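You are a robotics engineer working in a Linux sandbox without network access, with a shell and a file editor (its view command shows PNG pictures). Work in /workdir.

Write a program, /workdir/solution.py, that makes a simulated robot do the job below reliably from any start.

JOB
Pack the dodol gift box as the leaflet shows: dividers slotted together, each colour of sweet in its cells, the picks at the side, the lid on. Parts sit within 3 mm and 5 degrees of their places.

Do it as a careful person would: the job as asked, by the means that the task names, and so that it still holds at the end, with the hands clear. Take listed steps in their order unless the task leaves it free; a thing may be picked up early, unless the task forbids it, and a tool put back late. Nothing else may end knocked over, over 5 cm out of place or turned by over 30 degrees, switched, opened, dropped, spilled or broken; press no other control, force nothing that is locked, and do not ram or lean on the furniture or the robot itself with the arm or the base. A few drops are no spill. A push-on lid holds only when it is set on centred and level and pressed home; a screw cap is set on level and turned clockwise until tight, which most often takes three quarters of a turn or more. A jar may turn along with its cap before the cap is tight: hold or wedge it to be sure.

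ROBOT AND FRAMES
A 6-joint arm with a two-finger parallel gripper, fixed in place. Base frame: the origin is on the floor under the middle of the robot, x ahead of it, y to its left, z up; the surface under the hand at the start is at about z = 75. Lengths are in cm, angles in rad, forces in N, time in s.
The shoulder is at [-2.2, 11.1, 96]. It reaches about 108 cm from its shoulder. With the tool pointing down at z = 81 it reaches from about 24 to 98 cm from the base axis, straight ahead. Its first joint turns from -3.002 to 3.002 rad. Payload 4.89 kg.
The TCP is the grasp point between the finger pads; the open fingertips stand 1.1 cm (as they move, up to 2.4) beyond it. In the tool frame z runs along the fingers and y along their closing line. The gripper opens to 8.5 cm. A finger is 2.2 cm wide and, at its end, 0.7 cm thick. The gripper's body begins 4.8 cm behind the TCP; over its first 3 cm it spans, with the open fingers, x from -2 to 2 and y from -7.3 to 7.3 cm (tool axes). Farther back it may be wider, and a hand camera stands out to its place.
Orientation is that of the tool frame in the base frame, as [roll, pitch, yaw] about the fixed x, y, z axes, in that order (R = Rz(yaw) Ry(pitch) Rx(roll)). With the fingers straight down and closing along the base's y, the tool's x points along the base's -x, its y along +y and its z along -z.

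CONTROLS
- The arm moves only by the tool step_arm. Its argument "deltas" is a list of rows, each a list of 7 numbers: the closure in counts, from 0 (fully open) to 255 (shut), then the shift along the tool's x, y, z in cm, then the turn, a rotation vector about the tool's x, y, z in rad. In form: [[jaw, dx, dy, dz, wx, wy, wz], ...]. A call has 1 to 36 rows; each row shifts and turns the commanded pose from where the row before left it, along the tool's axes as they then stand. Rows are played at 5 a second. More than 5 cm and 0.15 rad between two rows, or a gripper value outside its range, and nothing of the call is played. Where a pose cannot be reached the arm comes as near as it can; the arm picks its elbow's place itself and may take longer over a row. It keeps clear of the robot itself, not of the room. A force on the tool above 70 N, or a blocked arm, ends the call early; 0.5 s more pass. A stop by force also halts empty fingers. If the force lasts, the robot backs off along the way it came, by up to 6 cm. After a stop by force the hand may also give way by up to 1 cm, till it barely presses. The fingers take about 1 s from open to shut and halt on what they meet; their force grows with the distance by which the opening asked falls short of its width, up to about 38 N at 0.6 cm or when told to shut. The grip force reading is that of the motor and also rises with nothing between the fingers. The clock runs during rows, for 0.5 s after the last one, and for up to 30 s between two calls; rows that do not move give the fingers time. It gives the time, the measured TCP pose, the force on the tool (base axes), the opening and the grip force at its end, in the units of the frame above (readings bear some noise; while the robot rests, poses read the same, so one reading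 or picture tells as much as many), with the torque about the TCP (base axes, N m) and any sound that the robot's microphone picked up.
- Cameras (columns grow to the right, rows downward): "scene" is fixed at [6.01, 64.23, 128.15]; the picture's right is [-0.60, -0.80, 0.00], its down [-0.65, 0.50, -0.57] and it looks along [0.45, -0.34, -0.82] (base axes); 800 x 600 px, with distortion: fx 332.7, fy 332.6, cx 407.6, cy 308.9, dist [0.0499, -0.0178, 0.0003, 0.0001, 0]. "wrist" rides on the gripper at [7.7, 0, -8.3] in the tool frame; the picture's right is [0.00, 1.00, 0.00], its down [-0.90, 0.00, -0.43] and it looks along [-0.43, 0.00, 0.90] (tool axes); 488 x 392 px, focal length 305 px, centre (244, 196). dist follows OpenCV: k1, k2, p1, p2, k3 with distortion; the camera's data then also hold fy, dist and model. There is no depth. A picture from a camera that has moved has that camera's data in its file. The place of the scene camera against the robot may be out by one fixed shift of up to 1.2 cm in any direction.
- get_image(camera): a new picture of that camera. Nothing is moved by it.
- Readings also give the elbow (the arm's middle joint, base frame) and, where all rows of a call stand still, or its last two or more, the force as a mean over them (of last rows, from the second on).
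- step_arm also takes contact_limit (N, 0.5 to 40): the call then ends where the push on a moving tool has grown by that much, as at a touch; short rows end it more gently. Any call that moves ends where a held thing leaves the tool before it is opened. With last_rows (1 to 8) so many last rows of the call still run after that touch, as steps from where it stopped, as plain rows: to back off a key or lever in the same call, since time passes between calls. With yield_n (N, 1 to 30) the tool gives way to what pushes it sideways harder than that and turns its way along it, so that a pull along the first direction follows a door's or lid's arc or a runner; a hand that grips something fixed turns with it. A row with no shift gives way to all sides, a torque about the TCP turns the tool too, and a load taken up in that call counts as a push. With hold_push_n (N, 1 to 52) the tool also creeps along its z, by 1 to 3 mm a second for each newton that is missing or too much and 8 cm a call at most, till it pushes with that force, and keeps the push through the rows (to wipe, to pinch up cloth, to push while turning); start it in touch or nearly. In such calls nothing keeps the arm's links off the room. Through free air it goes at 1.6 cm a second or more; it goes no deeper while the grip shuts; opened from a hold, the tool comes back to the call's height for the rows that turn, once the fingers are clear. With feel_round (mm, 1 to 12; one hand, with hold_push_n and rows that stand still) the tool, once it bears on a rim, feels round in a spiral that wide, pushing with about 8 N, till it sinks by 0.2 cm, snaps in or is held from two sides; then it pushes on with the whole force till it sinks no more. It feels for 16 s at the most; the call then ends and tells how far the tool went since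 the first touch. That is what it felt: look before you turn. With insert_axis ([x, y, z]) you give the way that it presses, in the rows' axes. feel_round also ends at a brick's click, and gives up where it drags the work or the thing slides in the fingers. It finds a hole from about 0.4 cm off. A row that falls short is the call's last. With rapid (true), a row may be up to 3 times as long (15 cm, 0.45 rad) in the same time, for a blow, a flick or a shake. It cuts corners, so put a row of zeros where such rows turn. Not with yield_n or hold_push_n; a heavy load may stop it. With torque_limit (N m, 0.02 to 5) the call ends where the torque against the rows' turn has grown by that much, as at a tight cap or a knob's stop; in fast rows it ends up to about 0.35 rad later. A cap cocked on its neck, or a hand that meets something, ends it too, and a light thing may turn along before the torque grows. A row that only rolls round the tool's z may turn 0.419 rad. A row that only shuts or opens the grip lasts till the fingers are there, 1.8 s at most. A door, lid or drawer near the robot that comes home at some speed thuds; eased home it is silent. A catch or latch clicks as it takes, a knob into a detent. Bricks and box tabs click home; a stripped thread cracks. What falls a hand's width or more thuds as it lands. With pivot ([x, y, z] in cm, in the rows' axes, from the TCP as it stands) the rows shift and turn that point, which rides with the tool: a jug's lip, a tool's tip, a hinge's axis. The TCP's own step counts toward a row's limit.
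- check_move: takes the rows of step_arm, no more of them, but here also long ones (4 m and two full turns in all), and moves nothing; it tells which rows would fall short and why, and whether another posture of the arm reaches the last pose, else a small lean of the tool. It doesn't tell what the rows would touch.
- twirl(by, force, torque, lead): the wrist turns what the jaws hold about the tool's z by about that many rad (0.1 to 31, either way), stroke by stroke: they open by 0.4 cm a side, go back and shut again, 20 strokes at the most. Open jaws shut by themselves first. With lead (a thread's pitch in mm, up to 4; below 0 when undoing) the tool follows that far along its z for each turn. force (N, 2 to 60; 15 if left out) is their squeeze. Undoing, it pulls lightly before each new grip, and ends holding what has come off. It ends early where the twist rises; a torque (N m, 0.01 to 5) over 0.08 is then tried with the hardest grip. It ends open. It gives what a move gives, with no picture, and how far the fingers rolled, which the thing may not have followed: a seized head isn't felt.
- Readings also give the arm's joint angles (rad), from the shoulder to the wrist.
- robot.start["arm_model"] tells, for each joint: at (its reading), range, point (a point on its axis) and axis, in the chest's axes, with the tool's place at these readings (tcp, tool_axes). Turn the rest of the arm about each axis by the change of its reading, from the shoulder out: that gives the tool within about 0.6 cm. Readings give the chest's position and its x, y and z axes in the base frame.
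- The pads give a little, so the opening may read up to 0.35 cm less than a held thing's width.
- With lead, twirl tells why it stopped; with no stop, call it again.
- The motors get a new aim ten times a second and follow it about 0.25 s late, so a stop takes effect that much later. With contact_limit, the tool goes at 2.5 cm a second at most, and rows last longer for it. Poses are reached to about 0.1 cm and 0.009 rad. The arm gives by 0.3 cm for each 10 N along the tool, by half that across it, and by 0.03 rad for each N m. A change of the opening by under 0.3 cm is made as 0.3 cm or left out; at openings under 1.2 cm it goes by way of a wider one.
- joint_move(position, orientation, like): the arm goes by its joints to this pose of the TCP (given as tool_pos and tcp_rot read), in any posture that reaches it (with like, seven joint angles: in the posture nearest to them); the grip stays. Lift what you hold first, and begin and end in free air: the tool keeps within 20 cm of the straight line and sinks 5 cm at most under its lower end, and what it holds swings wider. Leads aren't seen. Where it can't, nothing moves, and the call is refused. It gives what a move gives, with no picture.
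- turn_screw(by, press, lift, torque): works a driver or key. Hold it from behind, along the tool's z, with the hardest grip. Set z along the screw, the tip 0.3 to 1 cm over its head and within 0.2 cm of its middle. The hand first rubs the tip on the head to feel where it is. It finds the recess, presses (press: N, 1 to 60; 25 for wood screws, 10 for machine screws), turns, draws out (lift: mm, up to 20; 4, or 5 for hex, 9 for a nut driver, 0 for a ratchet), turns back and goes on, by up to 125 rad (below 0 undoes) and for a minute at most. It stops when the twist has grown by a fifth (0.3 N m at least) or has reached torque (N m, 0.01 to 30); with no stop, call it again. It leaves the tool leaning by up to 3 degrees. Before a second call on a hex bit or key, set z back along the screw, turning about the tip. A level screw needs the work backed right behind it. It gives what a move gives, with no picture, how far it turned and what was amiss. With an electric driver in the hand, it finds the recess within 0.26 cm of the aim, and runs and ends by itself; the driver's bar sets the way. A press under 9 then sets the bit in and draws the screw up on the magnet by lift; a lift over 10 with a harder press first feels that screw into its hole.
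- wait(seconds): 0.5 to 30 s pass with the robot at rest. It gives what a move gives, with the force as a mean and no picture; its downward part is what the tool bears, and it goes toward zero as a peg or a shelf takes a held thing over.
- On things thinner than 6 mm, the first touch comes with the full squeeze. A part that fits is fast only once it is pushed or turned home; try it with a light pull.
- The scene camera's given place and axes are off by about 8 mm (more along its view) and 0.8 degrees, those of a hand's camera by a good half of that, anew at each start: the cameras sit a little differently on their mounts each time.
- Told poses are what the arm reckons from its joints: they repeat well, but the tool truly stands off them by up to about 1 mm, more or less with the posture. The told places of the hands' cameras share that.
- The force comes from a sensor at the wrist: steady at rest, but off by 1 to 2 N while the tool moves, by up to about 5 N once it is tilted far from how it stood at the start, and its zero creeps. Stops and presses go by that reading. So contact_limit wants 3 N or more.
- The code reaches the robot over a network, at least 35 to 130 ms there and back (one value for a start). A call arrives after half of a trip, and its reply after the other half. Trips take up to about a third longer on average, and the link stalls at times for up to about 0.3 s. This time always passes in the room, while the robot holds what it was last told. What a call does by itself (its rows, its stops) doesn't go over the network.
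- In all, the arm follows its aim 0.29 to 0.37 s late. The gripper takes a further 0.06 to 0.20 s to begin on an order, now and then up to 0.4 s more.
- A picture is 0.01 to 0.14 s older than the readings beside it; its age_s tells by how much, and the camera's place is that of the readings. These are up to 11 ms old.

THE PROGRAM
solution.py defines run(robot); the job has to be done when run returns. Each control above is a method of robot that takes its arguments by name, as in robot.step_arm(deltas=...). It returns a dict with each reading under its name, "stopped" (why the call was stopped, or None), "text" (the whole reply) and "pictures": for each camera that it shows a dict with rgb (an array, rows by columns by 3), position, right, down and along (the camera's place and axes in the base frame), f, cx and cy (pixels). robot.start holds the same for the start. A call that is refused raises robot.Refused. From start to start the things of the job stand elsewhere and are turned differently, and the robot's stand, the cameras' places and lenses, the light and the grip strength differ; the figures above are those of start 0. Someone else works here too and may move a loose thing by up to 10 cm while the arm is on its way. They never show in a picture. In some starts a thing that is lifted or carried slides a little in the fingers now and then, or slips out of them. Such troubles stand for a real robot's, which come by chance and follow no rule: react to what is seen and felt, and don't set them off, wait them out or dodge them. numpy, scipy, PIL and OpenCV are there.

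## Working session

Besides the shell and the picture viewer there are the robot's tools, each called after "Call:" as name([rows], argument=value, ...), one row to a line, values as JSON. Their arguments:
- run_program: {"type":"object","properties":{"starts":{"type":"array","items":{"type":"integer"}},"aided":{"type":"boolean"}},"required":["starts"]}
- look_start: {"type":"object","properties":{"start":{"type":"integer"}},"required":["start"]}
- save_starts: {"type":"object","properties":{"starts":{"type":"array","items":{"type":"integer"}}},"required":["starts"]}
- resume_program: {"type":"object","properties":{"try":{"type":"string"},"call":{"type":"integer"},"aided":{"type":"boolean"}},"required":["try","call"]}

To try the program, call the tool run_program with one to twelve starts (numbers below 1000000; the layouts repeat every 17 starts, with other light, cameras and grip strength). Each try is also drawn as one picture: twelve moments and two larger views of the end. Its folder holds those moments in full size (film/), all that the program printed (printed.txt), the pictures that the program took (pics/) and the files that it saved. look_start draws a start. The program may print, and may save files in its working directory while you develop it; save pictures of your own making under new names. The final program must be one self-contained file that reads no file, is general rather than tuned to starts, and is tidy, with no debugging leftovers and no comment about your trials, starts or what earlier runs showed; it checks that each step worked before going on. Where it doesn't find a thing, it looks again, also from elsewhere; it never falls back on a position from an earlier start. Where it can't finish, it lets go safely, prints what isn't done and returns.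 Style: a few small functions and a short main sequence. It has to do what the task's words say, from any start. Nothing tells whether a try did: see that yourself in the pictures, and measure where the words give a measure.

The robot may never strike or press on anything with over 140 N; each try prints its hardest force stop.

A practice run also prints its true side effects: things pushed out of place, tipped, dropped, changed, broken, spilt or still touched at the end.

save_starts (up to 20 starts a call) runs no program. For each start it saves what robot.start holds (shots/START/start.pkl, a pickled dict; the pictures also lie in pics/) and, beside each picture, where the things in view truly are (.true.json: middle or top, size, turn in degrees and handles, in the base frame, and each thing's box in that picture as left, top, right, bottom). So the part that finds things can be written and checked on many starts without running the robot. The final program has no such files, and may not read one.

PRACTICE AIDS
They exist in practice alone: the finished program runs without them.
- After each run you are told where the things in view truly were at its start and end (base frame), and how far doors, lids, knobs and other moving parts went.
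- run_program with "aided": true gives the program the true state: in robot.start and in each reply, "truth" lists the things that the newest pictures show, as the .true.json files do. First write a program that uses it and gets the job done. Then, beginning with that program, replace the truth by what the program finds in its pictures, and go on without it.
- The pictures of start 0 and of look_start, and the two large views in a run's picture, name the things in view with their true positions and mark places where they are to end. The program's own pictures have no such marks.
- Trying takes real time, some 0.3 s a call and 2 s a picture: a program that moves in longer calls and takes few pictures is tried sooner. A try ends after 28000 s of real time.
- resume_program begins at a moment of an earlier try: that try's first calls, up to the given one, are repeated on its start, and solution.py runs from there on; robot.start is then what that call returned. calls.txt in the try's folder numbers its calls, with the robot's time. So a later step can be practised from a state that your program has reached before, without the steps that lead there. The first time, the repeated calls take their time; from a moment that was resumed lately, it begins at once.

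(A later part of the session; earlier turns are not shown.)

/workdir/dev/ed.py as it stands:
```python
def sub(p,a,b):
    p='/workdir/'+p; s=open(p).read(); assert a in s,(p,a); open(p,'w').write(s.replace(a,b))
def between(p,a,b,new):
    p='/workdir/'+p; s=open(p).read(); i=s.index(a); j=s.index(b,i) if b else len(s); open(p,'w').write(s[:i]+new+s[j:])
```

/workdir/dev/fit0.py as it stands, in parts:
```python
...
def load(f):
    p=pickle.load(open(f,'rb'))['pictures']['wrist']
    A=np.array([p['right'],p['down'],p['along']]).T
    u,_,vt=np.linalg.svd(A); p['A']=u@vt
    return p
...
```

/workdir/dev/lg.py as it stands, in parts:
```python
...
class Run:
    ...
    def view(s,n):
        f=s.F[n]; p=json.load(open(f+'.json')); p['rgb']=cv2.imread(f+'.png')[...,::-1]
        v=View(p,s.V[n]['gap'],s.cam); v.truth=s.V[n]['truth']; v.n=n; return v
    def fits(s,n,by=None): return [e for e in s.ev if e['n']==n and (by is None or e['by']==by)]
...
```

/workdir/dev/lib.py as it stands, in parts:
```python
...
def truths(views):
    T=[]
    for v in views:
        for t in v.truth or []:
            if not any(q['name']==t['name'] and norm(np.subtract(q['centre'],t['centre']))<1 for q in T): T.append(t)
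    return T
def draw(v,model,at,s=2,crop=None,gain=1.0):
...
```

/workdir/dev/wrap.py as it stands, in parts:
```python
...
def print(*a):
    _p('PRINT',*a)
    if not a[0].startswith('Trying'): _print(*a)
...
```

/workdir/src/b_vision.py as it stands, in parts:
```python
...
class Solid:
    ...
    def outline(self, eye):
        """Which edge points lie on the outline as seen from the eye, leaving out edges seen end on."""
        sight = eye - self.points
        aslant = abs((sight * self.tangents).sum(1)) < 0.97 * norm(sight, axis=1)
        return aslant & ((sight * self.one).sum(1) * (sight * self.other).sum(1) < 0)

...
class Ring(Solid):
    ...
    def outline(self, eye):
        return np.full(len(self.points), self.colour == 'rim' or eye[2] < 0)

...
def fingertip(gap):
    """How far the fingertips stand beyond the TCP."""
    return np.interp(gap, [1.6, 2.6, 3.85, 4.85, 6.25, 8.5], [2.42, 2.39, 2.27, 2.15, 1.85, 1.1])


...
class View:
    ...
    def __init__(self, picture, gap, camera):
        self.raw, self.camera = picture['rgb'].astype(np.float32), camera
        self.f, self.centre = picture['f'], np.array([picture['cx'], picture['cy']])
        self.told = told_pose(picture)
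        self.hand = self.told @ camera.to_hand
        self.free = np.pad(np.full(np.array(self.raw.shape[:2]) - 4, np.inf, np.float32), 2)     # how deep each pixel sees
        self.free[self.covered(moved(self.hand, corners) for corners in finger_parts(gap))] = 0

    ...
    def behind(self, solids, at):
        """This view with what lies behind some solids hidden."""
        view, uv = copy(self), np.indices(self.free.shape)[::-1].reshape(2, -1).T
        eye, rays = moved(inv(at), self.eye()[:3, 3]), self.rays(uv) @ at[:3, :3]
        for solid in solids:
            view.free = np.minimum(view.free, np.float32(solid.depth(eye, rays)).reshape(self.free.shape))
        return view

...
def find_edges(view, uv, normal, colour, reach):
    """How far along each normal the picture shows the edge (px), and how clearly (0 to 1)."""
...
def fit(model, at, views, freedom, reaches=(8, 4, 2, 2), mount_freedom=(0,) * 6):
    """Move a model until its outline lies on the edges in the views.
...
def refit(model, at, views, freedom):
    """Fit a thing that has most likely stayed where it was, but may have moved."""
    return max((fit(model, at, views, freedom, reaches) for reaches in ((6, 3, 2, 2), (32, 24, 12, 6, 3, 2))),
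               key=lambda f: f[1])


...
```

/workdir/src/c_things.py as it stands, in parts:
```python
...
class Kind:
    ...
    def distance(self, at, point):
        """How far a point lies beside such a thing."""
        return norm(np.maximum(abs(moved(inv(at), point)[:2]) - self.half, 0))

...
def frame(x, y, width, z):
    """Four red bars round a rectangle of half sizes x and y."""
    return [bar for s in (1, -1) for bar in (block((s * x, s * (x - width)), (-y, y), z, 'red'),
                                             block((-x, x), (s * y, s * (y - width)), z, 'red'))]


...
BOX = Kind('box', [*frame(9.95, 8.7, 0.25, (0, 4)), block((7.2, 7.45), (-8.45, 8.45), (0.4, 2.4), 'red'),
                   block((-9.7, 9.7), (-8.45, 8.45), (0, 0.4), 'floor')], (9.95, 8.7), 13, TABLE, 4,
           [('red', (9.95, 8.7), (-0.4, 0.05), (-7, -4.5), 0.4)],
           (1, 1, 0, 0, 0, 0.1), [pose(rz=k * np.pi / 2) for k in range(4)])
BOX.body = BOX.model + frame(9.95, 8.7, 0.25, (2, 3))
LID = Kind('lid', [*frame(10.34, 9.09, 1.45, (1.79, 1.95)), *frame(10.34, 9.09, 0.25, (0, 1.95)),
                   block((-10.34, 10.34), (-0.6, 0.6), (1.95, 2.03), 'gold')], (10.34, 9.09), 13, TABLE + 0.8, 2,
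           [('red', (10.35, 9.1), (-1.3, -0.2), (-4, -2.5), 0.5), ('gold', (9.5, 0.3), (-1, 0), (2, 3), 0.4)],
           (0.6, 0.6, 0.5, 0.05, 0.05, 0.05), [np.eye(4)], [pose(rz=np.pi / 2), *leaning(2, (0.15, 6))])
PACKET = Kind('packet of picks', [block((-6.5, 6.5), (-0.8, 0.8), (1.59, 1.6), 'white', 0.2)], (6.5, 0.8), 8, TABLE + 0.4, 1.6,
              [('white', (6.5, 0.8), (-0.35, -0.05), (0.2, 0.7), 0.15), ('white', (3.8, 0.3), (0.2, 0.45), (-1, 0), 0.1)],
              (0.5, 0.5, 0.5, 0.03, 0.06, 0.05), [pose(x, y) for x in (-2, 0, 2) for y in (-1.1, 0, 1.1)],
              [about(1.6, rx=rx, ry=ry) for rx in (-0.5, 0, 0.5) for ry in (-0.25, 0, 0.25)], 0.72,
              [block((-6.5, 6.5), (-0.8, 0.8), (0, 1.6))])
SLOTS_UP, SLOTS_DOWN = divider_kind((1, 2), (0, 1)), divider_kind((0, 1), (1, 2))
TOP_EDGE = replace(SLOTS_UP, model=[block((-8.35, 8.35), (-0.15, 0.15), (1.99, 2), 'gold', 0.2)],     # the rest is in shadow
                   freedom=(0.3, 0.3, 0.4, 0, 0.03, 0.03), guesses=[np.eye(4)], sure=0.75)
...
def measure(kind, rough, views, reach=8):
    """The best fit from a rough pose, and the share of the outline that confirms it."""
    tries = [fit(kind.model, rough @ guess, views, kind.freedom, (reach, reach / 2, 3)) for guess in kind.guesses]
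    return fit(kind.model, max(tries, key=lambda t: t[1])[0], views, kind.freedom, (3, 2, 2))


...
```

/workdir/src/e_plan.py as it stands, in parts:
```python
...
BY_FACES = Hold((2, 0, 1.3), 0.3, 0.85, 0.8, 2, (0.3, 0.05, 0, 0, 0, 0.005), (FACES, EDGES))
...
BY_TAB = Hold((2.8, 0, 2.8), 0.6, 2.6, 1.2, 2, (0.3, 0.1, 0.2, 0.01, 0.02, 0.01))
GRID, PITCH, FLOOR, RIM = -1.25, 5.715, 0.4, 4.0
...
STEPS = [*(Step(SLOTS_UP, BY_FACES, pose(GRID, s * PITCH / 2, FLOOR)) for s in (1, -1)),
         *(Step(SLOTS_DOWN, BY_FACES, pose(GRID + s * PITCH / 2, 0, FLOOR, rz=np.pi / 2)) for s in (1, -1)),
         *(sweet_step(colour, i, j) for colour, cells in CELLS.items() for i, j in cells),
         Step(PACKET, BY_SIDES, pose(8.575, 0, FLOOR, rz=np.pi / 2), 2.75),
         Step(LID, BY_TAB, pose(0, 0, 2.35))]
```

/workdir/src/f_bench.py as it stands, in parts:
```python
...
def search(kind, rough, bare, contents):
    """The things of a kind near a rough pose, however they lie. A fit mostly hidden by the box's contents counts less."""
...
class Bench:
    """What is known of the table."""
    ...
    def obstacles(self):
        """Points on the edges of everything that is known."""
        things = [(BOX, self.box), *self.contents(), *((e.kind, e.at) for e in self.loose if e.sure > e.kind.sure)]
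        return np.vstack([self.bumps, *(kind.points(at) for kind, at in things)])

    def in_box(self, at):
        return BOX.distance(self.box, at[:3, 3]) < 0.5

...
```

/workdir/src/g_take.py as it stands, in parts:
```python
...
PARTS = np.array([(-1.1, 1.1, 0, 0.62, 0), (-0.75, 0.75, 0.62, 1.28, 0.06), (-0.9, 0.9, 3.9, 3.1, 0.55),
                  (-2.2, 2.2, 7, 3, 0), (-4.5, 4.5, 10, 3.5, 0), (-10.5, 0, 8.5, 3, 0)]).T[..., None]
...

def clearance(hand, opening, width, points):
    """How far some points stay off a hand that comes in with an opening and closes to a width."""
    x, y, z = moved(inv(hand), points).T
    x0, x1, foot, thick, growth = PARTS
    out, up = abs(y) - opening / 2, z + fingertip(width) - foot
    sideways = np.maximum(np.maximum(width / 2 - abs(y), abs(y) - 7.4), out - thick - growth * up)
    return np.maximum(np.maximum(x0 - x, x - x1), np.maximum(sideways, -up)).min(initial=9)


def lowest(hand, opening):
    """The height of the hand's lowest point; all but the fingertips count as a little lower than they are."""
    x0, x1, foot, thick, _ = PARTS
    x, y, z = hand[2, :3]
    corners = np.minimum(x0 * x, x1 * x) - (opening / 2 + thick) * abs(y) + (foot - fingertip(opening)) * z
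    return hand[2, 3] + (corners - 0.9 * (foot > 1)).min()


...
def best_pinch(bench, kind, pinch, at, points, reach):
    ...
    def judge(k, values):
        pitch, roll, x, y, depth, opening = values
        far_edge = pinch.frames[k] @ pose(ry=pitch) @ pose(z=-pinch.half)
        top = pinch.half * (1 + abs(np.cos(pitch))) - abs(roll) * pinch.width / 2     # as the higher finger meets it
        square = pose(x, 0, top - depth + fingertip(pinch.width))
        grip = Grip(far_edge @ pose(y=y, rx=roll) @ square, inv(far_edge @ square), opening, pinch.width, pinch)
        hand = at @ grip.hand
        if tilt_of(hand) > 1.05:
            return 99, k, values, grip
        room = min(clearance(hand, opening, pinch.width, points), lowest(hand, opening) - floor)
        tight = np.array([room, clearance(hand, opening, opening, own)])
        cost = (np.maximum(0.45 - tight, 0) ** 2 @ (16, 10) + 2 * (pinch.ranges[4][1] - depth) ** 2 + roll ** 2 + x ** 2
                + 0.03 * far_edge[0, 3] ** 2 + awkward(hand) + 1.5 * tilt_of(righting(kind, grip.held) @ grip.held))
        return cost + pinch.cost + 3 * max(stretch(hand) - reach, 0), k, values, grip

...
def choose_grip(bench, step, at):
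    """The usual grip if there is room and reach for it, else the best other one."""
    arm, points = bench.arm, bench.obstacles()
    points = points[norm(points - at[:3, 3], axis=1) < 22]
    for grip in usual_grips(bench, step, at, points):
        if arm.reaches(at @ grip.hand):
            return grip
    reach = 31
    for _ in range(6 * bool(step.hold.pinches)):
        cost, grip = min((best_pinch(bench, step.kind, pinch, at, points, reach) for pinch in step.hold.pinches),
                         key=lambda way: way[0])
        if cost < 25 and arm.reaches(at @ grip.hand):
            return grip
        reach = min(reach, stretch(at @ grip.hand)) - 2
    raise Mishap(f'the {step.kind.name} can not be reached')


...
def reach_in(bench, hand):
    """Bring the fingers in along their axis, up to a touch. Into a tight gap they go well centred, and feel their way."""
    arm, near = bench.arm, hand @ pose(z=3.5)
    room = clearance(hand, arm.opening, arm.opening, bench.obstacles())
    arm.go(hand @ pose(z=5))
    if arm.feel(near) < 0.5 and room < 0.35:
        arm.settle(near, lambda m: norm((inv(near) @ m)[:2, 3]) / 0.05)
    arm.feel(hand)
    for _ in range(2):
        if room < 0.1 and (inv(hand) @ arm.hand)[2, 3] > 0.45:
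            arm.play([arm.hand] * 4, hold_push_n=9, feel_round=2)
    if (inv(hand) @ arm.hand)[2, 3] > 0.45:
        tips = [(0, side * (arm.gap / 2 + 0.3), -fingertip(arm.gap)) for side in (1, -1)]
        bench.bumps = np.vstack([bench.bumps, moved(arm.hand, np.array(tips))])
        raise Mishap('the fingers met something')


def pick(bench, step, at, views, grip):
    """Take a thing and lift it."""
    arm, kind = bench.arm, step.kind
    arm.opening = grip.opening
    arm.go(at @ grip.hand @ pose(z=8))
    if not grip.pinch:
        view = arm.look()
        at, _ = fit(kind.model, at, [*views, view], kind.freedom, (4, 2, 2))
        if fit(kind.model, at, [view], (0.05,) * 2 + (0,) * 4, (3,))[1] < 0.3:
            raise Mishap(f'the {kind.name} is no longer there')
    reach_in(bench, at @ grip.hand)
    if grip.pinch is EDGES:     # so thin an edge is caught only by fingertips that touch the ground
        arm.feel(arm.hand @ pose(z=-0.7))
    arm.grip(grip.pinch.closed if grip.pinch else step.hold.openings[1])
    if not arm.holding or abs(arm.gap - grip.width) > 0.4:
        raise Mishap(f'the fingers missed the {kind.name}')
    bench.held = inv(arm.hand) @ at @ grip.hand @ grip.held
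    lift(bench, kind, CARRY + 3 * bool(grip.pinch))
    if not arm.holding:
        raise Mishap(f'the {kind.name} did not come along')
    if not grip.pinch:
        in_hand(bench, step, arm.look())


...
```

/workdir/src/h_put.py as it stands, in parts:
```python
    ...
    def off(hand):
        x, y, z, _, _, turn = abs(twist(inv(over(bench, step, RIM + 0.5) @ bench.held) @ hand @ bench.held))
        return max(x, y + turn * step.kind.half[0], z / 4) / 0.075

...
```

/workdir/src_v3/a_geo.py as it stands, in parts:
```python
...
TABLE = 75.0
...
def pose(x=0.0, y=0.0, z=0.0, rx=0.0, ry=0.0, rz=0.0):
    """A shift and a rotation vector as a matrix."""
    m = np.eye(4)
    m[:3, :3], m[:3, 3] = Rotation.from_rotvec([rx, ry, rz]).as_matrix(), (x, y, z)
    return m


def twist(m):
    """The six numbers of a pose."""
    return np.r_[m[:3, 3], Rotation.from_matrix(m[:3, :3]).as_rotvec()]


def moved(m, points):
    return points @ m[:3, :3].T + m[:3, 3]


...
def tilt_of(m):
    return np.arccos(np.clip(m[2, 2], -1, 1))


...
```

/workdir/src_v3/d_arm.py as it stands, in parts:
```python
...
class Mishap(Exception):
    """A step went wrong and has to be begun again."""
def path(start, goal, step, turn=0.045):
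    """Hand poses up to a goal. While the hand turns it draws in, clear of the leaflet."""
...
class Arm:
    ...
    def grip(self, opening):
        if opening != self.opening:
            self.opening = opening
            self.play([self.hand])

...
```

```bash
cd /workdir && cp -r src src_v4
PYTHONPATH=dev python3 - <<'E'
from ed import *
sub('src/g_take.py','''def clearance(hand, opening, width, points):
    """How far some points stay off a hand that comes in with an opening and closes to a width."""
    x, y, z = moved(inv(hand), points).T
    x0, x1, foot, thick, growth = PARTS
    out, up = abs(y) - opening / 2, z + fingertip(width) - foot
    sideways = np.maximum(np.maximum(width / 2 - abs(y), abs(y) - 7.4), out - thick - growth * up)
''','''def clearance(hand, opening, width, points, thing=None):
    """How far some points stay off a hand that comes in with an opening and closes on a thing of some width."""
    x, y, z = moved(inv(hand), points).T
    x0, x1, foot, thick, growth = PARTS
    out, up = abs(y) - opening / 2, z + fingertip(width) - foot
    aside = abs(y) if thing is None else np.maximum(abs(y), abs(moved(inv(thing), points)[:, 1]))
    sideways = np.maximum(np.maximum(width / 2 - aside, abs(y) - 7.4), out - thick - growth * up)
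''')
sub('src/g_take.py','''room = min(clearance(hand, opening, pinch.width, points), lowest(hand, opening) - floor)''',
'''room = min(clearance(hand, opening, pinch.width, points, at @ far_edge), lowest(hand, opening) - floor)''')
E
cat > dev/t55.py <<'E'
from lg import *
import types
R=Run('043_start225')
for n in (373,393,488):
    at=R.fits(n,'examine')[0]['at']; box=[e for e in R.ev if e['by'] in('track_box','calibrate') and e['n']<=n and e['sure']>.35][-1]['at']
    b=Bench(types.SimpleNamespace(reaches=lambda m:True)); b.box=box; b.packed=STEPS[:4]
    print('in box',twist(inv(box)@at@pose(z=.8))[:3],(inv(box)@at)[:3,2])
    for _ in range(3):
        g=choose_grip(b,STEPS[4],at); h=at@g.hand; P=b.obstacles()
        tips=moved(inv(box)@h,np.array([(0,s*g.opening/2,-fingertip(g.opening)) for s in(1,-1)]))
        print(n,'tilt',np.degrees(tilt_of(h)).round(),'axis',(inv(box)@h)[:3,2],'open',round(g.opening,2),'room',round(clearance(h,g.opening,g.width,P,at@inv(g.held)),2),'tips',tips.ravel())
E
cd dev && OMP_NUM_THREADS=1 python3 t55.py
```

```text
in box [-7.798  6.277  2.317] [ 0.973 -0.009  0.231]
373 tilt 41.0 axis [0.311 0.575 0.757] open 4.41 room -0.24 tips [-8.052  7.774  0.458 -8.822  4.474  3.281]
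373 tilt 45.0 axis [0.311 0.639 0.704] open 4.2 room -0.14 tips [-7.931  7.672  0.499 -8.794  4.825  3.465]
373 tilt 41.0 axis [-0.024  0.653  0.757] open 4.58 room -0.18 tips [-7.831  7.817  0.461 -8.581  4.388  3.399]
in box [-7.633  6.187  2.384] [0.951 0.014 0.308]
393 tilt 43.0 axis [0.231 0.64  0.733] open 4.56 room -0.3 tips [-7.539  7.483  0.262 -8.661  4.337  3.365]
393 tilt 45.0 axis [0.262 0.663 0.701] open 4.84 room -0.27 tips [-7.443  7.754  0.421 -8.586  4.559  3.869]
393 tilt 45.0 axis [0.375 0.593 0.713] open 4.5 room -0.26 tips [-7.741  7.793  0.474 -8.866  4.756  3.594]
in box [-7.693  6.445  2.339] [0.967 0.086 0.24 ]
488 tilt 40.0 axis [0.376 0.514 0.771] open 5.01 room -0.15 tips [-8.579  4.483  3.604 -8.044  8.505  0.663]
488 tilt 44.0 axis [0.41 0.56 0.72] open 4.2 room -0.05 tips [-7.949  8.229  0.847 -8.59   5.139  3.614]
488 tilt 47.0 axis [0.352 0.642 0.681] open 4.32 room -0.05 tips [-8.067  8.003  0.743 -8.584  5.019  3.823]
```

```bash
cd /workdir && PYTHONPATH=dev python3 - <<'E'
from ed import *
sub('src/c_things.py','''BOX.body = BOX.model + frame(9.95, 8.7, 0.25, (2, 3))''','''BOX.body = BOX.model + frame(9.95, 8.7, 0.25, (1.2, 2)) + frame(9.95, 8.7, 0.25, (2.7, 3.3))''')
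E
cd dev && sed -i "s/'tips',tips.ravel())/'own',round(clearance(h,g.opening,g.opening,SWEETS['brown'].points(at)),2),'tips',tips.ravel())/" t55.py && time OMP_NUM_THREADS=1 python3 t55.py; cat x16.py
```

```text
in box [-7.798  6.277  2.317] [ 0.973 -0.009  0.231]
373 tilt 36.0 axis [0.501 0.315 0.806] open 4.03 room -0.35 own 0.1 tips [-8.175  8.105  0.986 -9.013  4.642  2.86 ]
373 tilt 22.0 axis [0.177 0.321 0.93 ] open 4.1 room -0.34 own 0.14 tips [-7.919  8.178  1.463 -8.288  4.337  2.858]
373 tilt 14.0 axis [0.063 0.235 0.97 ] open 4.13 room -0.36 own 0.14 tips [-7.831  8.205  1.255 -8.23   4.218  2.248]
in box [-7.633  6.187  2.384] [0.951 0.014 0.308]
393 tilt 27.0 axis [ 0.193 -0.414  0.889] open 3.91 room -0.21 own -0.19 tips [-8.604  8.189  3.168 -7.863  4.771  1.414]
393 tilt 25.0 axis [ 0.19  -0.38   0.905] open 4.17 room -0.33 own -0.02 tips [-8.401  8.252  3.227 -7.821  4.487  1.524]
393 tilt 26.0 axis [0.373 0.233 0.898] open 4.21 room -0.39 own 0.2 tips [-7.591  8.22   1.443 -8.38   4.307  2.788]
in box [-7.693  6.445  2.339] [0.967 0.086 0.24 ]
488 tilt 19.0 axis [0.32  0.086 0.944] open 5.09 room -0.3 own 0.59 tips [-7.883  9.068  2.013 -7.805  4.     2.448]
488 tilt 35.0 axis [0.437 0.375 0.818] open 5.05 room -0.27 own 0.6 tips [-7.966  8.892  1.32  -8.435  4.424  3.619]
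488 tilt 18.0 axis [0.304 0.066 0.95 ] open 4.95 room -0.3 own 0.49 tips [-7.908  9.039  2.    -7.855  4.102  2.327]
_survey=Bench.survey
def _survey2(s,kinds):
    first=s.box is None
    if first: s.arm.go(raised(s.arm.hand,max(90-s.arm.hand[2,3],0)))
    _survey(s,kinds)
    if first:
        loose=list(s.loose); s.margin=.9; s.check(STEPS[:4]); STEPS[4:] and s.check(STEPS[4:14]); s.loose=[e for e in loose if not any(k.name==e.kind.name and apart(m,e.at)<2 for k,m in s.contents())]; _p('PACKED',[STEPS.index(x) for x in s.packed])
Bench.survey=_survey2
real	0m25.298s
user	0m20.207s
sys	0m4.930s
```

```bash
cd /workdir && PYTHONPATH=dev python3 - <<'E'
from ed import *
sub('src/g_take.py','''    arm, points = bench.arm, bench.obstacles()
    points = points[norm(points - at[:3, 3], axis=1) < 22]
''','''    arm, points = bench.arm, bench.obstacles()
    if bench.in_box(at) and at[2, 3] < TABLE + RIM - 0.5:       # no finger is to go down outside the walls
        points = np.vstack([points, *(moved(bench.box, bar.points) for bar in frame(10.9, 9.65, 0.5, (2, 3.5)))])
    points = points[norm(points - at[:3, 3], axis=1) < 22]
''')
sub('src/g_take.py','''    if (inv(hand) @ arm.hand)[2, 3] > 0.45:
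        tips = [(0, side * (arm.gap / 2 + 0.3), -fingertip(arm.gap)) for side in (1, -1)]
        bench.bumps = np.vstack([bench.bumps, moved(arm.hand, np.array(tips))])
        raise Mishap('the fingers met something')
''','''    if (inv(hand) @ arm.hand)[2, 3] > 0.45:
        bench.bump()
        raise Mishap('the fingers met something')
''')
sub('src/g_take.py','''    if not arm.holding or abs(arm.gap - grip.width) > 0.4:
        raise Mishap''','''    if arm.gap > grip.width + 0.2:      # something else is caught as well
        bench.bump()
    if not (arm.holding and -0.4 < arm.gap - grip.width <= 0.2):
        raise Mishap''')
sub('src/f_bench.py','''    def in_box(self, at):''','''    def bump(self):
        """Note that something is in the way where the fingertips are."""
        tips = [(0, side * (self.arm.gap / 2 + 0.3), -fingertip(self.arm.gap)) for side in (1, -1)]
        self.bumps = np.vstack([self.bumps, moved(self.arm.hand, np.array(tips))])

    def in_box(self, at):''')
E
cd dev && time OMP_NUM_THREADS=1 python3 t55.py
```

```text
in box [-7.798  6.277  2.317] [ 0.973 -0.009  0.231]
373 tilt 24.0 axis [ 0.26  -0.311  0.914] open 3.85 room -0.41 own -0.03 tips [-8.464  8.074  2.216 -7.601  4.603  0.791]
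373 tilt 30.0 axis [ 0.31  -0.393  0.866] open 4.12 room -0.28 own -0.07 tips [-8.797  8.334  3.203 -8.226  4.7    1.349]
373 tilt 26.0 axis [ 0.203 -0.384  0.901] open 3.85 room -0.43 own -0.01 tips [-8.233  8.224  2.3   -7.494  4.811  0.679]
in box [-7.633  6.187  2.384] [0.951 0.014 0.308]
393 tilt 28.0 axis [ 0.253 -0.404  0.879] open 3.93 room -0.3 own -0.03 tips [-7.809  8.171  2.982 -7.059  4.758  1.196]
393 tilt 26.0 axis [ 0.313 -0.318  0.895] open 3.93 room -0.24 own -0.07 tips [-8.287  8.062  3.109 -7.705  4.47   1.63 ]
393 tilt 23.0 axis [ 0.052 -0.395  0.917] open 4.0 room -0.29 own -0.05 tips [-7.747  8.276  2.989 -7.18   4.648  1.395]
in box [-7.693  6.445  2.339] [0.967 0.086 0.24 ]
488 tilt 31.0 axis [ 0.182 -0.474  0.861] open 4.0 room -0.29 own 0.05 tips [-7.895  8.423  3.005 -7.017  5.089  0.985]
488 tilt 34.0 axis [ 0.229 -0.516  0.825] open 3.85 room -0.24 own -0.13 tips [-8.005  8.431  3.064 -7.028  5.402  0.897]
488 tilt 26.0 axis [ 0.163 -0.408  0.898] open 4.12 room -0.3 own 0.08 tips [-8.646  8.365  3.077 -7.863  4.738  1.285]
real	0m24.031s
user	0m18.597s
sys	0m5.386s
```

```bash
cd /workdir/dev && cat > t56.py <<'E'
from lg import *
R=Run('043_start226')
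for ns,true in (((98,101,104),pose(35.9,20.65,75.0,rz=np.radians(120))),((180,183,186),pose(35.9,20.65,75.0,rz=np.radians(120))),((377,380,383),pose(40,20.4,75.0,rz=np.radians(-63)))):
    views=[R.view(n) for n in ns]; kind=SLOTS_UP
    for name,fr,re in (('free',kind.freedom,(6,3,2,2)),('free3',kind.freedom,(3,2,2)),('table',(.8,.5,0,0,0,.05),(6,3,2,2))):
        at,s=fit(kind.model,true,views,fr,re); print(ns,name,at[:3,3],np.degrees(tilt_of(at)).round(),round(s,2))
    at,s=fit(TOP_EDGE.model,true,views,kind.freedom,(6,3,2,2)); print(ns,'top',at[:3,3],np.degrees(tilt_of(at)).round(),round(s,2))
ims=[]
for n in (98,101,104):
    v=R.view(n); true=pose(35.9,20.65,75.0,rz=np.radians(120)); ims.append(draw(v,kind.model,true,4,crop=60))
    pts,uv,nn,c=outline(kind.model,true,v); off,w=find_edges(v,uv,nn,c,4)
    for z in (0,1,2):
        k=abs(pts[:,2]-z)<.01
        for s in (1,-1):
            kk=k&(pts[:,1]*s>.1)
            if kk.any(): print(n,'z',z,'side',s,kk.sum(),'off',np.median(off[kk]).round(2),'w',np.median(w[kk]).round(2))
cv2.imwrite('/workdir/v.png',np.hstack(ims))
E
rm -f ../v.png; OMP_NUM_THREADS=1 python3 t56.py
```

```text
(98, 101, 104) free [36.534 21.019 73.669] 11.0 0.52
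(98, 101, 104) free3 [35.885 20.706 75.03 ] 1.0 0.7
(98, 101, 104) table [35.883 20.698 75.   ] 0.0 0.7
(98, 101, 104) top [35.932 20.717 74.47 ] 2.0 0.56
(180, 183, 186) free [36.203 20.921 74.335] 11.0 0.54
(180, 183, 186) free3 [35.892 20.677 75.1  ] 1.0 0.73
(180, 183, 186) table [35.901 20.687 75.   ] 0.0 0.72
(180, 183, 186) top [35.894 20.638 74.657] 2.0 0.58
(377, 380, 383) free [40.708 20.776 73.704] 11.0 0.57
(377, 380, 383) free3 [40.018 20.566 75.044] 1.0 0.65
(377, 380, 383) table [40.018 20.566 75.   ] 0.0 0.76
(377, 380, 383) top [40.098 20.538 74.756] 2.0 0.66
98 z 0 side 1 83 off -4.09 w 1.0
98 z 1 side 1 1 off -0.24 w 0.59
98 z 1 side -1 2 off 2.45 w 0.8
98 z 2 side 1 2 off 0.36 w 0.76
98 z 2 side -1 82 off 0.12 w 1.0
101 z 0 side 1 83 off -0.62 w 0.64
101 z 1 side -1 4 off -0.46 w 0.37
101 z 2 side 1 4 off -0.44 w 1.0
101 z 2 side -1 82 off -3.01 w 1.0
104 z 0 side 1 83 off -0.08 w 1.0
104 z 1 side 1 1 off -0.37 w 1.0
104 z 1 side -1 2 off -1.03 w 0.8
104 z 2 side 1 2 off -1.09 w 0.5
104 z 2 side -1 82 off -2.07 w 0.97
```

View /workdir/v.png

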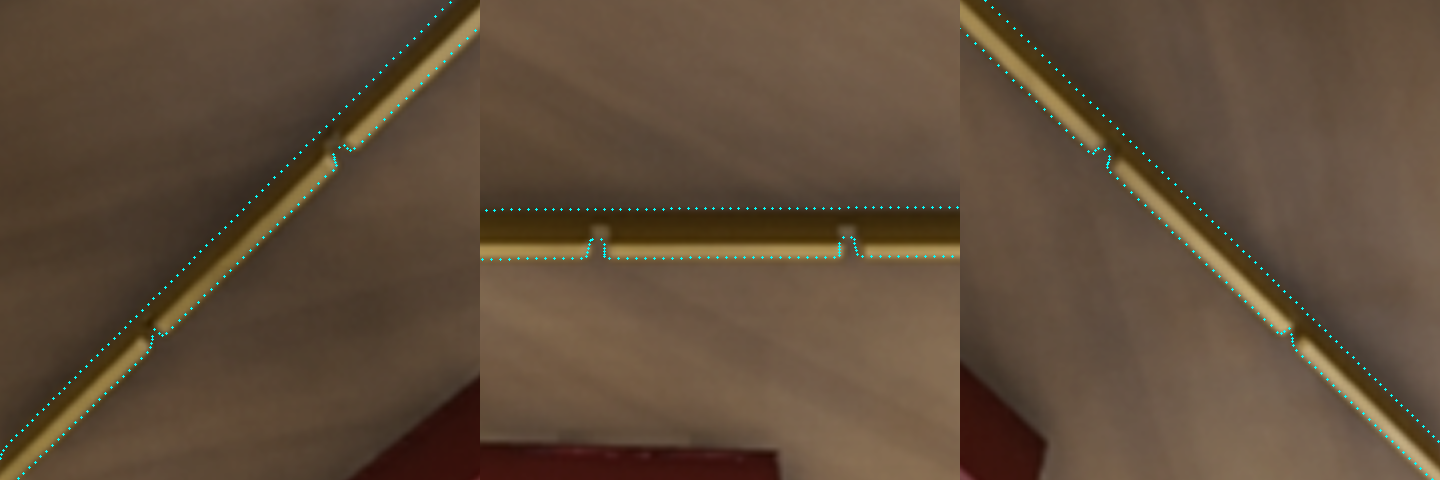

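```bash
cd /workdir/dev && cat > t57.py <<'E'
# raw fits of search() for every examine of some kinds, under variants
from lg import *
import re, lib
TN={'packet':'bamboo','up':'slotted','down':'slotted','brown':'brown','green':'green','purple':'purple'}
def err(n,at,T):
    c=moved(at,np.array([0,0,{'packet':.8,'up':1,'down':1}.get(n,1.5)])); return min([norm(c-q['centre']) for q in T if q['name'].startswith(TN[n])],default=99)
def events(pattern,names):
    for d in sorted(sum((glob.glob('/workdir/runs/'+p) for p in pattern.split(',')),[])):
        if not os.path.exists(d+'/log.pkl'): continue
        R=Run(os.path.basename(d)); due=top=0
        for l in open(d+'/log.txt'):
            m=re.search(r'work_on ======= #(\d+)',l)
            if m: due=int(m[1]); top=max(due,top)
            m=re.match(r'\[(\d+)\] examine (\w+) lead (\S+),(\S+),(\S+) y(\S+) t(\S+) (\S+) (\[.*?\]):',l)
            if not m or m[2] not in names: continue
            n=int(m[1]); lead=pose(float(m[3]),float(m[4]),75+float(m[5]),rz=np.radians(float(m[6])))
            box=[e for e in R.ev if e['by'] in('track_box','calibrate') and e['n']<=n and e['sure']>.35][-1]['at']
            yield R,n,m[2],lead,float(m[8]),eval(m[9]),box,due,top
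def prepared(R,ns,box,due,top):
    views=[R.view(k) for k in ns]; T=truths(views)
    packed=[s for k,s in enumerate(STEPS[:14]) if k!=due and k<top and err({SLOTS_UP:'up',SLOTS_DOWN:'down',PACKET:'packet'}.get(s.kind,s.kind.name.split()[0]),box@s.place,T)<.6]
    return [v.behind(BOX.model,box) for v in views],[(s.kind,box@s.place) for s in packed],T
if __name__=='__main__':
    import collections; c=collections.Counter()
    for R,n,name,lead,sure,ns,box,due,top in events('03[369]_*,04[23]_*',TN): c[name,sure==0,bool(R.fits(n,'examine'))]+=1
    print(sorted(c.items()))
E
OMP_NUM_THREADS=1 python3 t57.py 2>&1 | tail -3; du -sh ../runs; df -h /workdir | tail -1
```

```text
[(('brown', False, False), 42), (('brown', False, True), 113), (('brown', True, False), 17), (('brown', True, True), 175), (('down', False, False), 88), (('down', False, True), 89), (('down', True, False), 27), (('down', True, True), 31), (('green', False, True), 109), (('green', True, False), 2), (('green', True, True), 108), (('packet', False, False), 1), (('packet', False, True), 34), (('packet', True, True), 25), (('purple', False, True), 103), (('purple', True, True), 100), (('up', False, False), 10), (('up', False, True), 87), (('up', True, False), 11), (('up', True, True), 40)]
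6.3G	../runs
/dev/vda        252G  7.8G   74G  10% /
```

```bash
cd /workdir/dev && cat > t58.py <<'E'
from t57 import *
import collections
G=lib.__dict__; shade0=G['shade']; TOP=[9]
G['shade']=lambda rgb,c: np.minimum(shade0(rgb,c),TOP[0]) if c=='gold' else shade0(rgb,c)
part=int(sys.argv[1]); cnt=collections.Counter(); k=0; out=[]
for R,n,name,lead,sure,ns,box,due,top in events('03[69]_*,04[23]_*',('up','down')):
    key=(R.d,sure==0,bool(R.fits(n,'examine'))); cnt[key]+=1
    if cnt[key]>(8 if sure==0 else 2): continue
    k+=1
    if k%2!=part: continue
    views,contents,T=prepared(R,ns,box,due,top); kind=KINDS[name]; s0=kind.sure; row=[]
    for t in (9,.65,.5):
        TOP[0]=t; kind.sure=.3; found,_=search(kind,lead,views,contents); kind.sure=s0
        row.append([(round(e.sure,2),round(err(name,e.at,T),2),round(np.degrees(tilt_of(e.at)))) for e in found])
    print(R.d[-12:],n,name,'fresh' if sure==0 else 'lead','inbox' if BOX.distance(box,lead[:3,3])<.5 else 'out',repr(row).replace('np.float64','').replace('np.float32',''),flush=True)
E
for p in 0 1; do OMP_NUM_THREADS=1 nohup python3 t58.py $p > t58_$p.txt 2>&1 & done; sleep 240; cat t58_0.txt t58_1.txt | cut -c1-260
```

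```text
036_start105 52 up fresh out [[((0.89), (0.15), 87), ((0.49), (3.95), 178), ((0.36), (5.8), 170)], [((0.89), (0.15), 87), ((0.5), (3.96), 177), ((0.35), (5.83), 169)], [((0.87), (0.15), 88), ((0.47), (4.12), 2), ((0.34), (5.82), 173)]]
036_start105 99 up fresh inbox [[((0.83), (0.15), 89), ((0.31), (11.37), 88)], [((0.83), (0.15), 89), ((0.41), (5.71), 109)], [((0.82), (0.15), 89), ((0.41), (5.71), 107)]]
036_start105 146 up fresh inbox [[((0.8), (0.17), 85)], [((0.8), (0.17), 85)], [((0.8), (0.18), 85)]]
036_start105 213 up lead out [[((0.88), (0.04), 1), ((0.67), (0.65), 171), ((0.65), (0.83), 171)], [((0.88), (0.04), 1), ((0.79), (0.11), 179), ((0.67), (0.63), 172)], [((0.88), (0.04), 1), ((0.82), (0.12), 179), ((0.79), (0.11), 179), ((0.32), (11.33), 179)]]
036_start109 50 up fresh out [[((0.86), (0.18), 0), ((0.75), (0.29), 6), ((0.6), (0.85), 171), ((0.32), (11.43), 176)], [((0.86), (0.18), 0), ((0.83), (0.19), 179), ((0.83), (0.14), 1), ((0.32), (11.43), 176)], [((0.86), (0.18), 0), ((0.84), (0.15), 1), ((0.84
036_start109 133 up fresh inbox [[((0.39), (1.94), 143)], [], []]
036_start110 29 up lead out [[((0.86), (0.17), 0), ((0.84), (0.15), 1), ((0.69), (0.68), 171), ((0.33), (6.42), 8)], [((0.86), (0.17), 0), ((0.84), (0.15), 1), ((0.7), (0.64), 172), ((0.38), (11.57), 180)], [((0.86), (0.17), 0), ((0.85), (0.15), 1), ((0.83), (
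036_start110 140 down fresh out [[((0.87), (0.19), 0), ((0.75), (0.12), 2), ((0.37), (11.6), 2)], [((0.87), (0.19), 0), ((0.75), (0.13), 1), ((0.38), (11.61), 4)], [((0.87), (0.19), 0), ((0.74), (0.11), 3), ((0.36), (11.61), 4)]]
036_start110 184 down fresh out [[((0.81), (0.2), 0), ((0.33), (11.57), 0)], [((0.81), (0.2), 0), ((0.33), (11.57), 1)], [((0.82), (0.2), 0), ((0.33), (11.56), 0)]]
036_start111 73 up lead out [[((0.88), (0.16), 0), ((0.76), (0.15), 179), ((0.64), (0.64), 172)], [((0.88), (0.15), 0), ((0.8), (0.16), 179), ((0.76), (0.15), 179)], [((0.88), (0.16), 0), ((0.81), (0.16), 179), ((0.76), (0.15), 179)]]
036_start112 72 up lead out [[((0.82), (0.15), 2), ((0.66), (0.63), 171), ((0.64), (0.4), 175), ((0.34), (11.61), 178)], [((0.82), (0.15), 2), ((0.68), (0.56), 171), ((0.66), (0.34), 176), ((0.34), (11.61), 178)], [((0.83), (0.16), 2), ((0.76), (0.27), 175), (
036_start113 73 up lead out [[((0.81), (0.18), 1), ((0.7), (0.28), 176), ((0.64), (0.65), 171)], [((0.81), (0.18), 1), ((0.7), (0.31), 176), ((0.65), (0.6), 172)], [((0.81), (0.18), 1), ((0.75), (0.18), 177), ((0.71), (0.3), 175), ((0.34), (7.14), 178)]]
036_start113 122 up fresh out [[((0.75), (0.28), 1), ((0.39), (8.28), 179), ((0.36), (11.44), 178)], [((0.76), (0.28), 1), ((0.39), (7.61), 1), ((0.34), (11.44), 178)], [((0.77), (0.28), 1), ((0.33), (11.44), 179)]]
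036_start114 73 up lead out [[((0.8), (0.15), 1), ((0.71), (0.22), 176), ((0.57), (0.79), 171), ((0.36), (11.48), 179)], [((0.8), (0.15), 1), ((0.71), (0.22), 176), ((0.62), (0.49), 174), ((0.36), (11.48), 179)], [((0.8), (0.15), 1), ((0.77), (0.13), 179), ((0
036_start115 73 up lead out [[((0.86), (0.16), 1), ((0.76), (0.16), 179), ((0.66), (0.6), 172), ((0.47), (5.56), 1)], [((0.86), (0.16), 1), ((0.77), (0.19), 179), ((0.76), (0.16), 179), ((0.38), (6.22), 179)], [((0.86), (0.16), 1), ((0.81), (0.18), 179), ((0.7
036_start105 29 up lead out [[((0.87), (0.09), 1), ((0.72), (0.7), 9), ((0.66), (0.68), 171), ((0.31), (11.45), 172)], [((0.87), (0.09), 1), ((0.85), (0.09), 1), ((0.66), (0.67), 171), ((0.47), (5.64), 2)], [((0.87), (0.09), 1), ((0.85), (0.08), 1), ((0.8), (0
036_start105 74 up fresh inbox [[((0.87), (0.06), 113), ((0.45), (5.62), 114)], [((0.86), (0.08), 115), ((0.44), (5.63), 115)], [((0.86), (0.06), 113), ((0.43), (5.67), 115)]]
036_start105 121 up fresh inbox [[((0.92), (0.11), 97), ((0.34), (11.37), 83)], [((0.93), (0.11), 96), ((0.33), (11.37), 83)], [((0.91), (0.11), 94), ((0.32), (11.37), 83)]]
036_start105 170 up fresh out [[((0.76), (0.18), 1)], [((0.82), (0.18), 0), ((0.47), (5.86), 180)], [((0.82), (0.18), 0), ((0.45), (5.85), 179), ((0.34), (11.37), 180)]]
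036_start109 29 up lead out [[((0.85), (0.17), 0), ((0.85), (0.19), 1), ((0.59), (0.88), 172), ((0.37), (11.37), 179)], [((0.85), (0.17), 1), ((0.85), (0.19), 1), ((0.82), (0.2), 179), ((0.37), (11.37), 179)], [((0.86), (0.2), 179), ((0.85), (0.19), 1), ((0.85
036_start109 94 up lead out [[((0.89), (0.13), 0), ((0.8), (0.17), 179), ((0.68), (0.7), 171), ((0.34), (11.38), 179)], [((0.89), (0.13), 0), ((0.81), (0.19), 179), ((0.8), (0.17), 179), ((0.34), (11.38), 179)], [((0.88), (0.13), 0), ((0.85), (0.19), 179), ((0
036_start109 142 up fresh out [[((0.81), (0.18), 0), ((0.44), (11.28), 180), ((0.43), (8.53), 179)], [((0.82), (0.18), 0), ((0.42), (11.28), 180), ((0.4), (9.72), 179)], [((0.82), (0.18), 0), ((0.39), (9.69), 179), ((0.39), (11.28), 180)]]
036_start110 73 up lead out [[((0.87), (0.16), 0), ((0.69), (0.68), 172), ((0.65), (0.21), 165), ((0.39), (11.59), 180)], [((0.87), (0.16), 0), ((0.8), (0.15), 179), ((0.68), (0.66), 172), ((0.39), (11.59), 180)], [((0.87), (0.16), 0), ((0.83), (0.14), 179), (
036_start110 160 down fresh out [[((0.94), (0.21), 0), ((0.69), (0.16), 2)], [((0.94), (0.21), 0), ((0.69), (0.15), 1)], [((0.94), (0.21), 0), ((0.7), (0.15), 1)]]
036_start111 29 up lead out [[((0.88), (0.15), 0), ((0.85), (0.15), 1), ((0.66), (0.65), 171), ((0.36), (11.34), 180)], [((0.88), (0.15), 0), ((0.85), (0.15), 1), ((0.82), (0.16), 180), ((0.36), (11.34), 180)], [((0.88), (0.15), 0), ((0.85), (0.15), 1), ((0.83
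036_start112 29 up lead out [[((0.84), (0.16), 2), ((0.71), (0.55), 8), ((0.69), (0.59), 171), ((0.39), (11.28), 178)], [((0.84), (0.16), 2), ((0.72), (0.53), 8), ((0.7), (0.55), 171), ((0.39), (11.28), 178)], [((0.83), (0.16), 1), ((0.79), (0.16), 3), ((0.78)
036_start113 29 up lead out [[((0.77), (0.17), 1), ((0.76), (0.47), 7), ((0.67), (0.63), 172), ((0.3), (6.58), 8)], [((0.77), (0.17), 1), ((0.76), (0.47), 7), ((0.68), (0.6), 172), ((0.31), (6.58), 8)], [((0.78), (0.17), 3), ((0.77), (0.17), 1), ((0.73), (0.34
036_start113 113 up fresh inbox [[], [], []]
036_start114 29 up lead out [[((0.77), (0.24), 4), ((0.73), (0.1), 0), ((0.63), (0.81), 170), ((0.36), (11.44), 178)], [((0.77), (0.24), 4), ((0.73), (0.1), 0), ((0.7), (0.21), 179), ((0.37), (11.44), 178)], [((0.78), (0.23), 4), ((0.74), (0.1), 0), ((0.73), (
```

```bash
cd /workdir/dev && cat > t59.py <<'E'
import sys,numpy as np,glob
rows=[]
for f in sys.argv[1:]:
    for l in open(f):
        if '[[' in l: a,b=l.split(' [[',1); rows.append((a,eval('[['+b)))
for where in ('out','inbox'):
  for v in range(len(rows[0][1])):
    R=[r[v] for a,r in rows if a.endswith(where)]
    good=[f for r in R for f in r if f[0]>.58 and f[1]<.4]; mid=[f for r in R for f in r if f[0]>.58 and .4<=f[1]<1.5]; bad=[f for r in R for f in r if f[0]>.58 and f[1]>=1.5]
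    near=[f for r in R for f in r if .5<f[0]<=.58 and f[1]>=1.5]
    print(where,v,len(R),'good',len(good),np.mean([f[0] for f in good]).round(3),'mid',len(mid),'bad',len(bad),'near-bad',len(near))
for a,r in rows:
    s=[sorted((f for f in x if f[0]>.58),key=lambda f:f[1]) for x in r]
    if any(f[1]>=.4 for f in s[-1]) or len(s[-1])<len(s[0]): print(a,s[0],'|',s[-1])
E
sleep 570; wc -l t58_?.txt; pgrep -f t58.py
```

```text
   52 t58_0.txt
   51 t58_1.txt
  103 total
12331
12332
```

```bash
cd /workdir/dev; wc -l t58_?.txt; pgrep -f t58.py; python3 t59.py t58_0.txt t58_1.txt | cut -c1-250
```

```text
   69 t58_0.txt
   68 t58_1.txt
  137 total
12332
out 0 105 good 147 0.816 mid 70 bad 8 near-bad 5
out 1 105 good 188 0.815 mid 38 bad 12 near-bad 3
out 2 105 good 220 0.815 mid 4 bad 11 near-bad 4
inbox 0 32 good 19 0.795 mid 0 bad 4 near-bad 1
inbox 1 32 good 19 0.793 mid 0 bad 4 near-bad 1
inbox 2 32 good 19 0.797 mid 0 bad 4 near-bad 2
039_start119 29 up lead out [(0.8, 0.16, 1), (0.69, 0.73, 8), (0.66, 0.74, 170)] | [(0.8, 0.16, 1), (0.77, 0.26, 3), (0.72, 0.45, 174)]
042_start202 29 up lead out [(0.88, 99, 0), (0.87, 99, 1), (0.67, 99, 171)] | [(0.88, 99, 0), (0.87, 99, 1), (0.87, 99, 180)]
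042_start205 228 down fresh out [(0.81, 99, 0)] | [(0.82, 99, 0)]
043_start226 359 up fresh inbox [(0.7, 99, 85)] | [(0.7, 99, 85)]
043_start226 440 up fresh inbox [(0.69, 99, 4)] | [(0.68, 99, 4)]
039_start119 54 up fresh out [(0.69, 0.2, 178), (0.66, 0.26, 2), (0.66, 0.34, 157)] | [(0.7, 0.2, 178)]
039_start122 29 up lead out [(0.81, 0.2, 2), (0.77, 0.43, 4), (0.66, 0.71, 172)] | [(0.81, 0.2, 2), (0.81, 0.3, 3), (0.74, 0.43, 176)]
039_start122 96 up lead out [(0.84, 0.25, 1), (0.64, 0.78, 173), (0.65, 0.82, 171)] | [(0.84, 0.25, 1), (0.72, 0.41, 177), (0.74, 0.45, 175)]
039_start132 987 down fresh out [(0.83, 99, 0)] | [(0.84, 99, 0)]
039_start134 29 up lead out [(0.87, 99, 0), (0.86, 99, 1)] | [(0.87, 99, 0), (0.86, 99, 1), (0.84, 99, 180)]
042_start205 219 down fresh inbox [(0.66, 99, 179), (0.65, 99, 1)] | [(0.64, 99, 1), (0.63, 99, 179)]
043_start226 383 up fresh out [(0.76, 99, 5)] | [(0.78, 99, 1), (0.77, 99, 4), (0.73, 99, 4)]
```

```bash
cd /workdir/dev && cat > t60.py <<'E'
from t57 import *
G=lib.__dict__; shade0=G['shade']; TOP=[9]
G['shade']=lambda rgb,c: np.minimum(shade0(rgb,c),TOP[0]) if c=='gold' else shade0(rgb,c)
TN['top']='slotted'; TN['lid']='window'
out=[]
for d in sorted(sum((glob.glob('/workdir/runs/'+p) for p in '03[69]_*,04[23]_*'.split(',')),[]))[int(sys.argv[1])::2]:
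    if not os.path.exists(d+'/log.pkl'): continue
    R=Run(os.path.basename(d)); cnt={}
    for e in R.ev:
        if e['name'] not in('top','up','down','lid') or e['by'] not in('shows','in_hand'): continue
        key=e['by'],e['name']; cnt[key]=cnt.get(key,0)+1
        if cnt[key]>8: continue
        views=[R.view(k) for k in e['views']]; kind=KINDS[e['name']]; T=truths(views); row=[]
        box=[q for q in R.ev if q['by'] in('track_box','calibrate') and q['n']<=e['n'] and q['sure']>.35][-1]['at']
        if e['name']=='top': views=[v.behind(BOX.model,box) for v in views]
        for t in (9,.5):
            TOP[0]=t
            at,s=measure(kind,e['init'],views,6) if e['by']=='shows' else refit(kind.model,e['init'],views,(BY_TAB if kind is LID else BY_FACES).slip)
            row.append((at,s))
        out.append((d[-12:],e['n'],*key,row[0][1],row[1][1],twist(inv(row[0][0])@row[1][0]),twist(inv(e['init'])@row[0][0]),twist(inv(e['init'])@row[1][0])))
pickle.dump(out,open(f't60_{sys.argv[1]}.pkl','wb'))
E
for p in 0 1; do OMP_NUM_THREADS=1 python3 t60.py $p > t60_$p.txt 2>&1 & done; wait; cat t60_?.txt | tail -5; python3 - <<'E'
import pickle,numpy as np
np.set_printoptions(suppress=True,precision=3,linewidth=170)
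o=pickle.load(open('t60_0.pkl','rb'))+pickle.load(open('t60_1.pkl','rb'))
for key in sorted({r[2:4] for r in o}):
    R=[r for r in o if r[2:4]==key]; S=np.array([r[4:6] for r in R]); D=np.array([r[6] for r in R])
    print(key,len(R),'sure mean',S.mean(0),'p5',np.percentile(S,5,axis=0),'min diff',(S[:,1]-S[:,0]).min().round(2),'diff mean',D.mean(0),'sd',D.std(0))
    if key[1]=='top':
        k=S[:,0]>.65
        for j in (7,8): E=np.array([r[j] for r in R])[k]; print('   off seat mean',E.mean(0),'sd',E.std(0))
    for r in R:
        if r[5]<r[4]-.08 or abs(r[6][:2]).max()>.12: print('    ',r[:2],round(r[4],2),round(r[5],2),r[6])
E
```

```text
('in_hand', 'down') 192 sure mean [0.891 0.877] p5 [0.651 0.657] min diff -0.07 diff mean [ 0. -0. -0. -0.  0. -0.] sd [0.016 0.003 0.    0.    0.    0.   ]
     ('036_start105', 266) 0.94 0.89 [ 0.172  0.005  0.     0.    -0.    -0.001]
     ('039_start132', 218) 0.9 0.94 [-0.133 -0.     0.     0.     0.    -0.   ]
('in_hand', 'lid') 61 sure mean [0.825 0.824] p5 [0.719 0.719] min diff -0.01 diff mean [-0. -0.  0.  0.  0.  0.] sd [0.    0.001 0.    0.    0.    0.   ]
('in_hand', 'up') 196 sure mean [0.887 0.89 ] p5 [0.652 0.67 ] min diff -0.07 diff mean [ 0.001 -0.001  0.    -0.     0.    -0.   ] sd [0.018 0.004 0.    0.    0.    0.001]
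     ('036_start114', 90) 0.97 0.98 [-0.13  -0.005  0.     0.     0.    -0.001]
     ('043_start232', 106) 0.61 0.58 [ 0.21  -0.013  0.    -0.    -0.    -0.001]
('shows', 'lid') 26 sure mean [0.884 0.881] p5 [0.863 0.859] min diff -0.01 diff mean [-0. -0.  0.  0.  0. -0.] sd [0. 0. 0. 0. 0. 0.]
('shows', 'top') 225 sure mean [0.838 0.792] p5 [0.759 0.694] min diff -0.18 diff mean [-0.004 -0.001  0.007  0.     0.001 -0.   ] sd [0.029 0.023 0.09  0.    0.012 0.003]
   off seat mean [ 0.004  0.002  0.011 -0.    -0.    -0.   ] sd [0.042 0.038 0.053 0.    0.004 0.002]
   off seat mean [ 0.002  0.003  0.025  0.    -0.    -0.   ] sd [0.043 0.039 0.053 0.    0.004 0.002]
     ('036_start105', 292) 0.86 0.77 [ 0.    -0.001  0.011 -0.    -0.001 -0.   ]
     ('036_start105', 336) 0.88 0.77 [ 0.003 -0.003  0.01   0.    -0.    -0.   ]
     ('036_start110', 218) 0.89 0.8 [ 0.006  0.     0.009 -0.     0.    -0.   ]
     ('036_start110', 262) 0.85 0.75 [ 0.006 -0.001  0.008  0.     0.    -0.   ]
     ('036_start114', 152) 0.85 0.76 [-0.001 -0.002  0.016 -0.    -0.001  0.   ]
     ('039_start122', 198) 0.79 0.7 [ 0.017 -0.014  0.065 -0.     0.    -0.   ]
     ('039_start132', 149) 0.89 0.77 [-0.007  0.004  0.019 -0.     0.001 -0.001]
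     ('039_start132', 243) 0.88 0.8 [-0.008  0.002  0.015 -0.    -0.001  0.   ]
     ('039_start134', 63) 0.86 0.77 [ 0.004 -0.004  0.017 -0.    -0.001 -0.   ]
     ('039_start134', 105) 0.87 0.79 [ 0.    -0.001  0.01  -0.     0.001 -0.   ]
     ('042_start207', 203) 0.8 0.72 [-0.003  0.013 -0.02   0.    -0.003 -0.001]
     ('042_start207', 786) 0.9 0.81 [-0.004  0.008 -0.006 -0.    -0.001 -0.001]
     ('042_start209', 106) 0.79 0.69 [ 0.003  0.009  0.039 -0.    -0.002  0.001]
     ('043_start222', 196) 0.82 0.74 [-0.004  0.009 -0.008  0.    -0.001 -0.001]
     ('043_start222', 289) 0.86 0.78 [-0.002  0.008 -0.008  0.    -0.    -0.   ]
     ('043_start225', 209) 0.52 0.34 [-0.402 -0.331 -1.312 -0.     0.172 -0.042]
     ('036_start109', 85) 0.87 0.77 [ 0.001 -0.004  0.019  0.    -0.    -0.   ]
     ('036_start109', 176) 0.86 0.76 [ 0.001 -0.007  0.027  0.     0.002  0.   ]
     ('036_start111', 64) 0.85 0.77 [ 0.001 -0.002  0.009 -0.    -0.001 -0.   ]
     ('036_start115', 64) 0.85 0.77 [-0.012  0.001  0.016 -0.    -0.    -0.   ]
     ('036_start115', 151) 0.89 0.76 [-0.009  0.004  0.018  0.    -0.    -0.   ]
     ('036_start115', 199) 0.88 0.77 [-0.008  0.003  0.02   0.     0.    -0.   ]
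     ('039_start127', 265) 0.85 0.76 [ 0.002 -0.001  0.01   0.     0.    -0.   ]
     ('042_start204', 63) 0.85 0.75 [ 0.001 -0.002  0.017 -0.    -0.001 -0.   ]
     ('042_start204', 106) 0.86 0.76 [ 0.007 -0.005  0.026 -0.    -0.    -0.   ]
     ('043_start223', 147) 0.87 0.78 [-0.021  0.009  0.038 -0.     0.    -0.   ]
```

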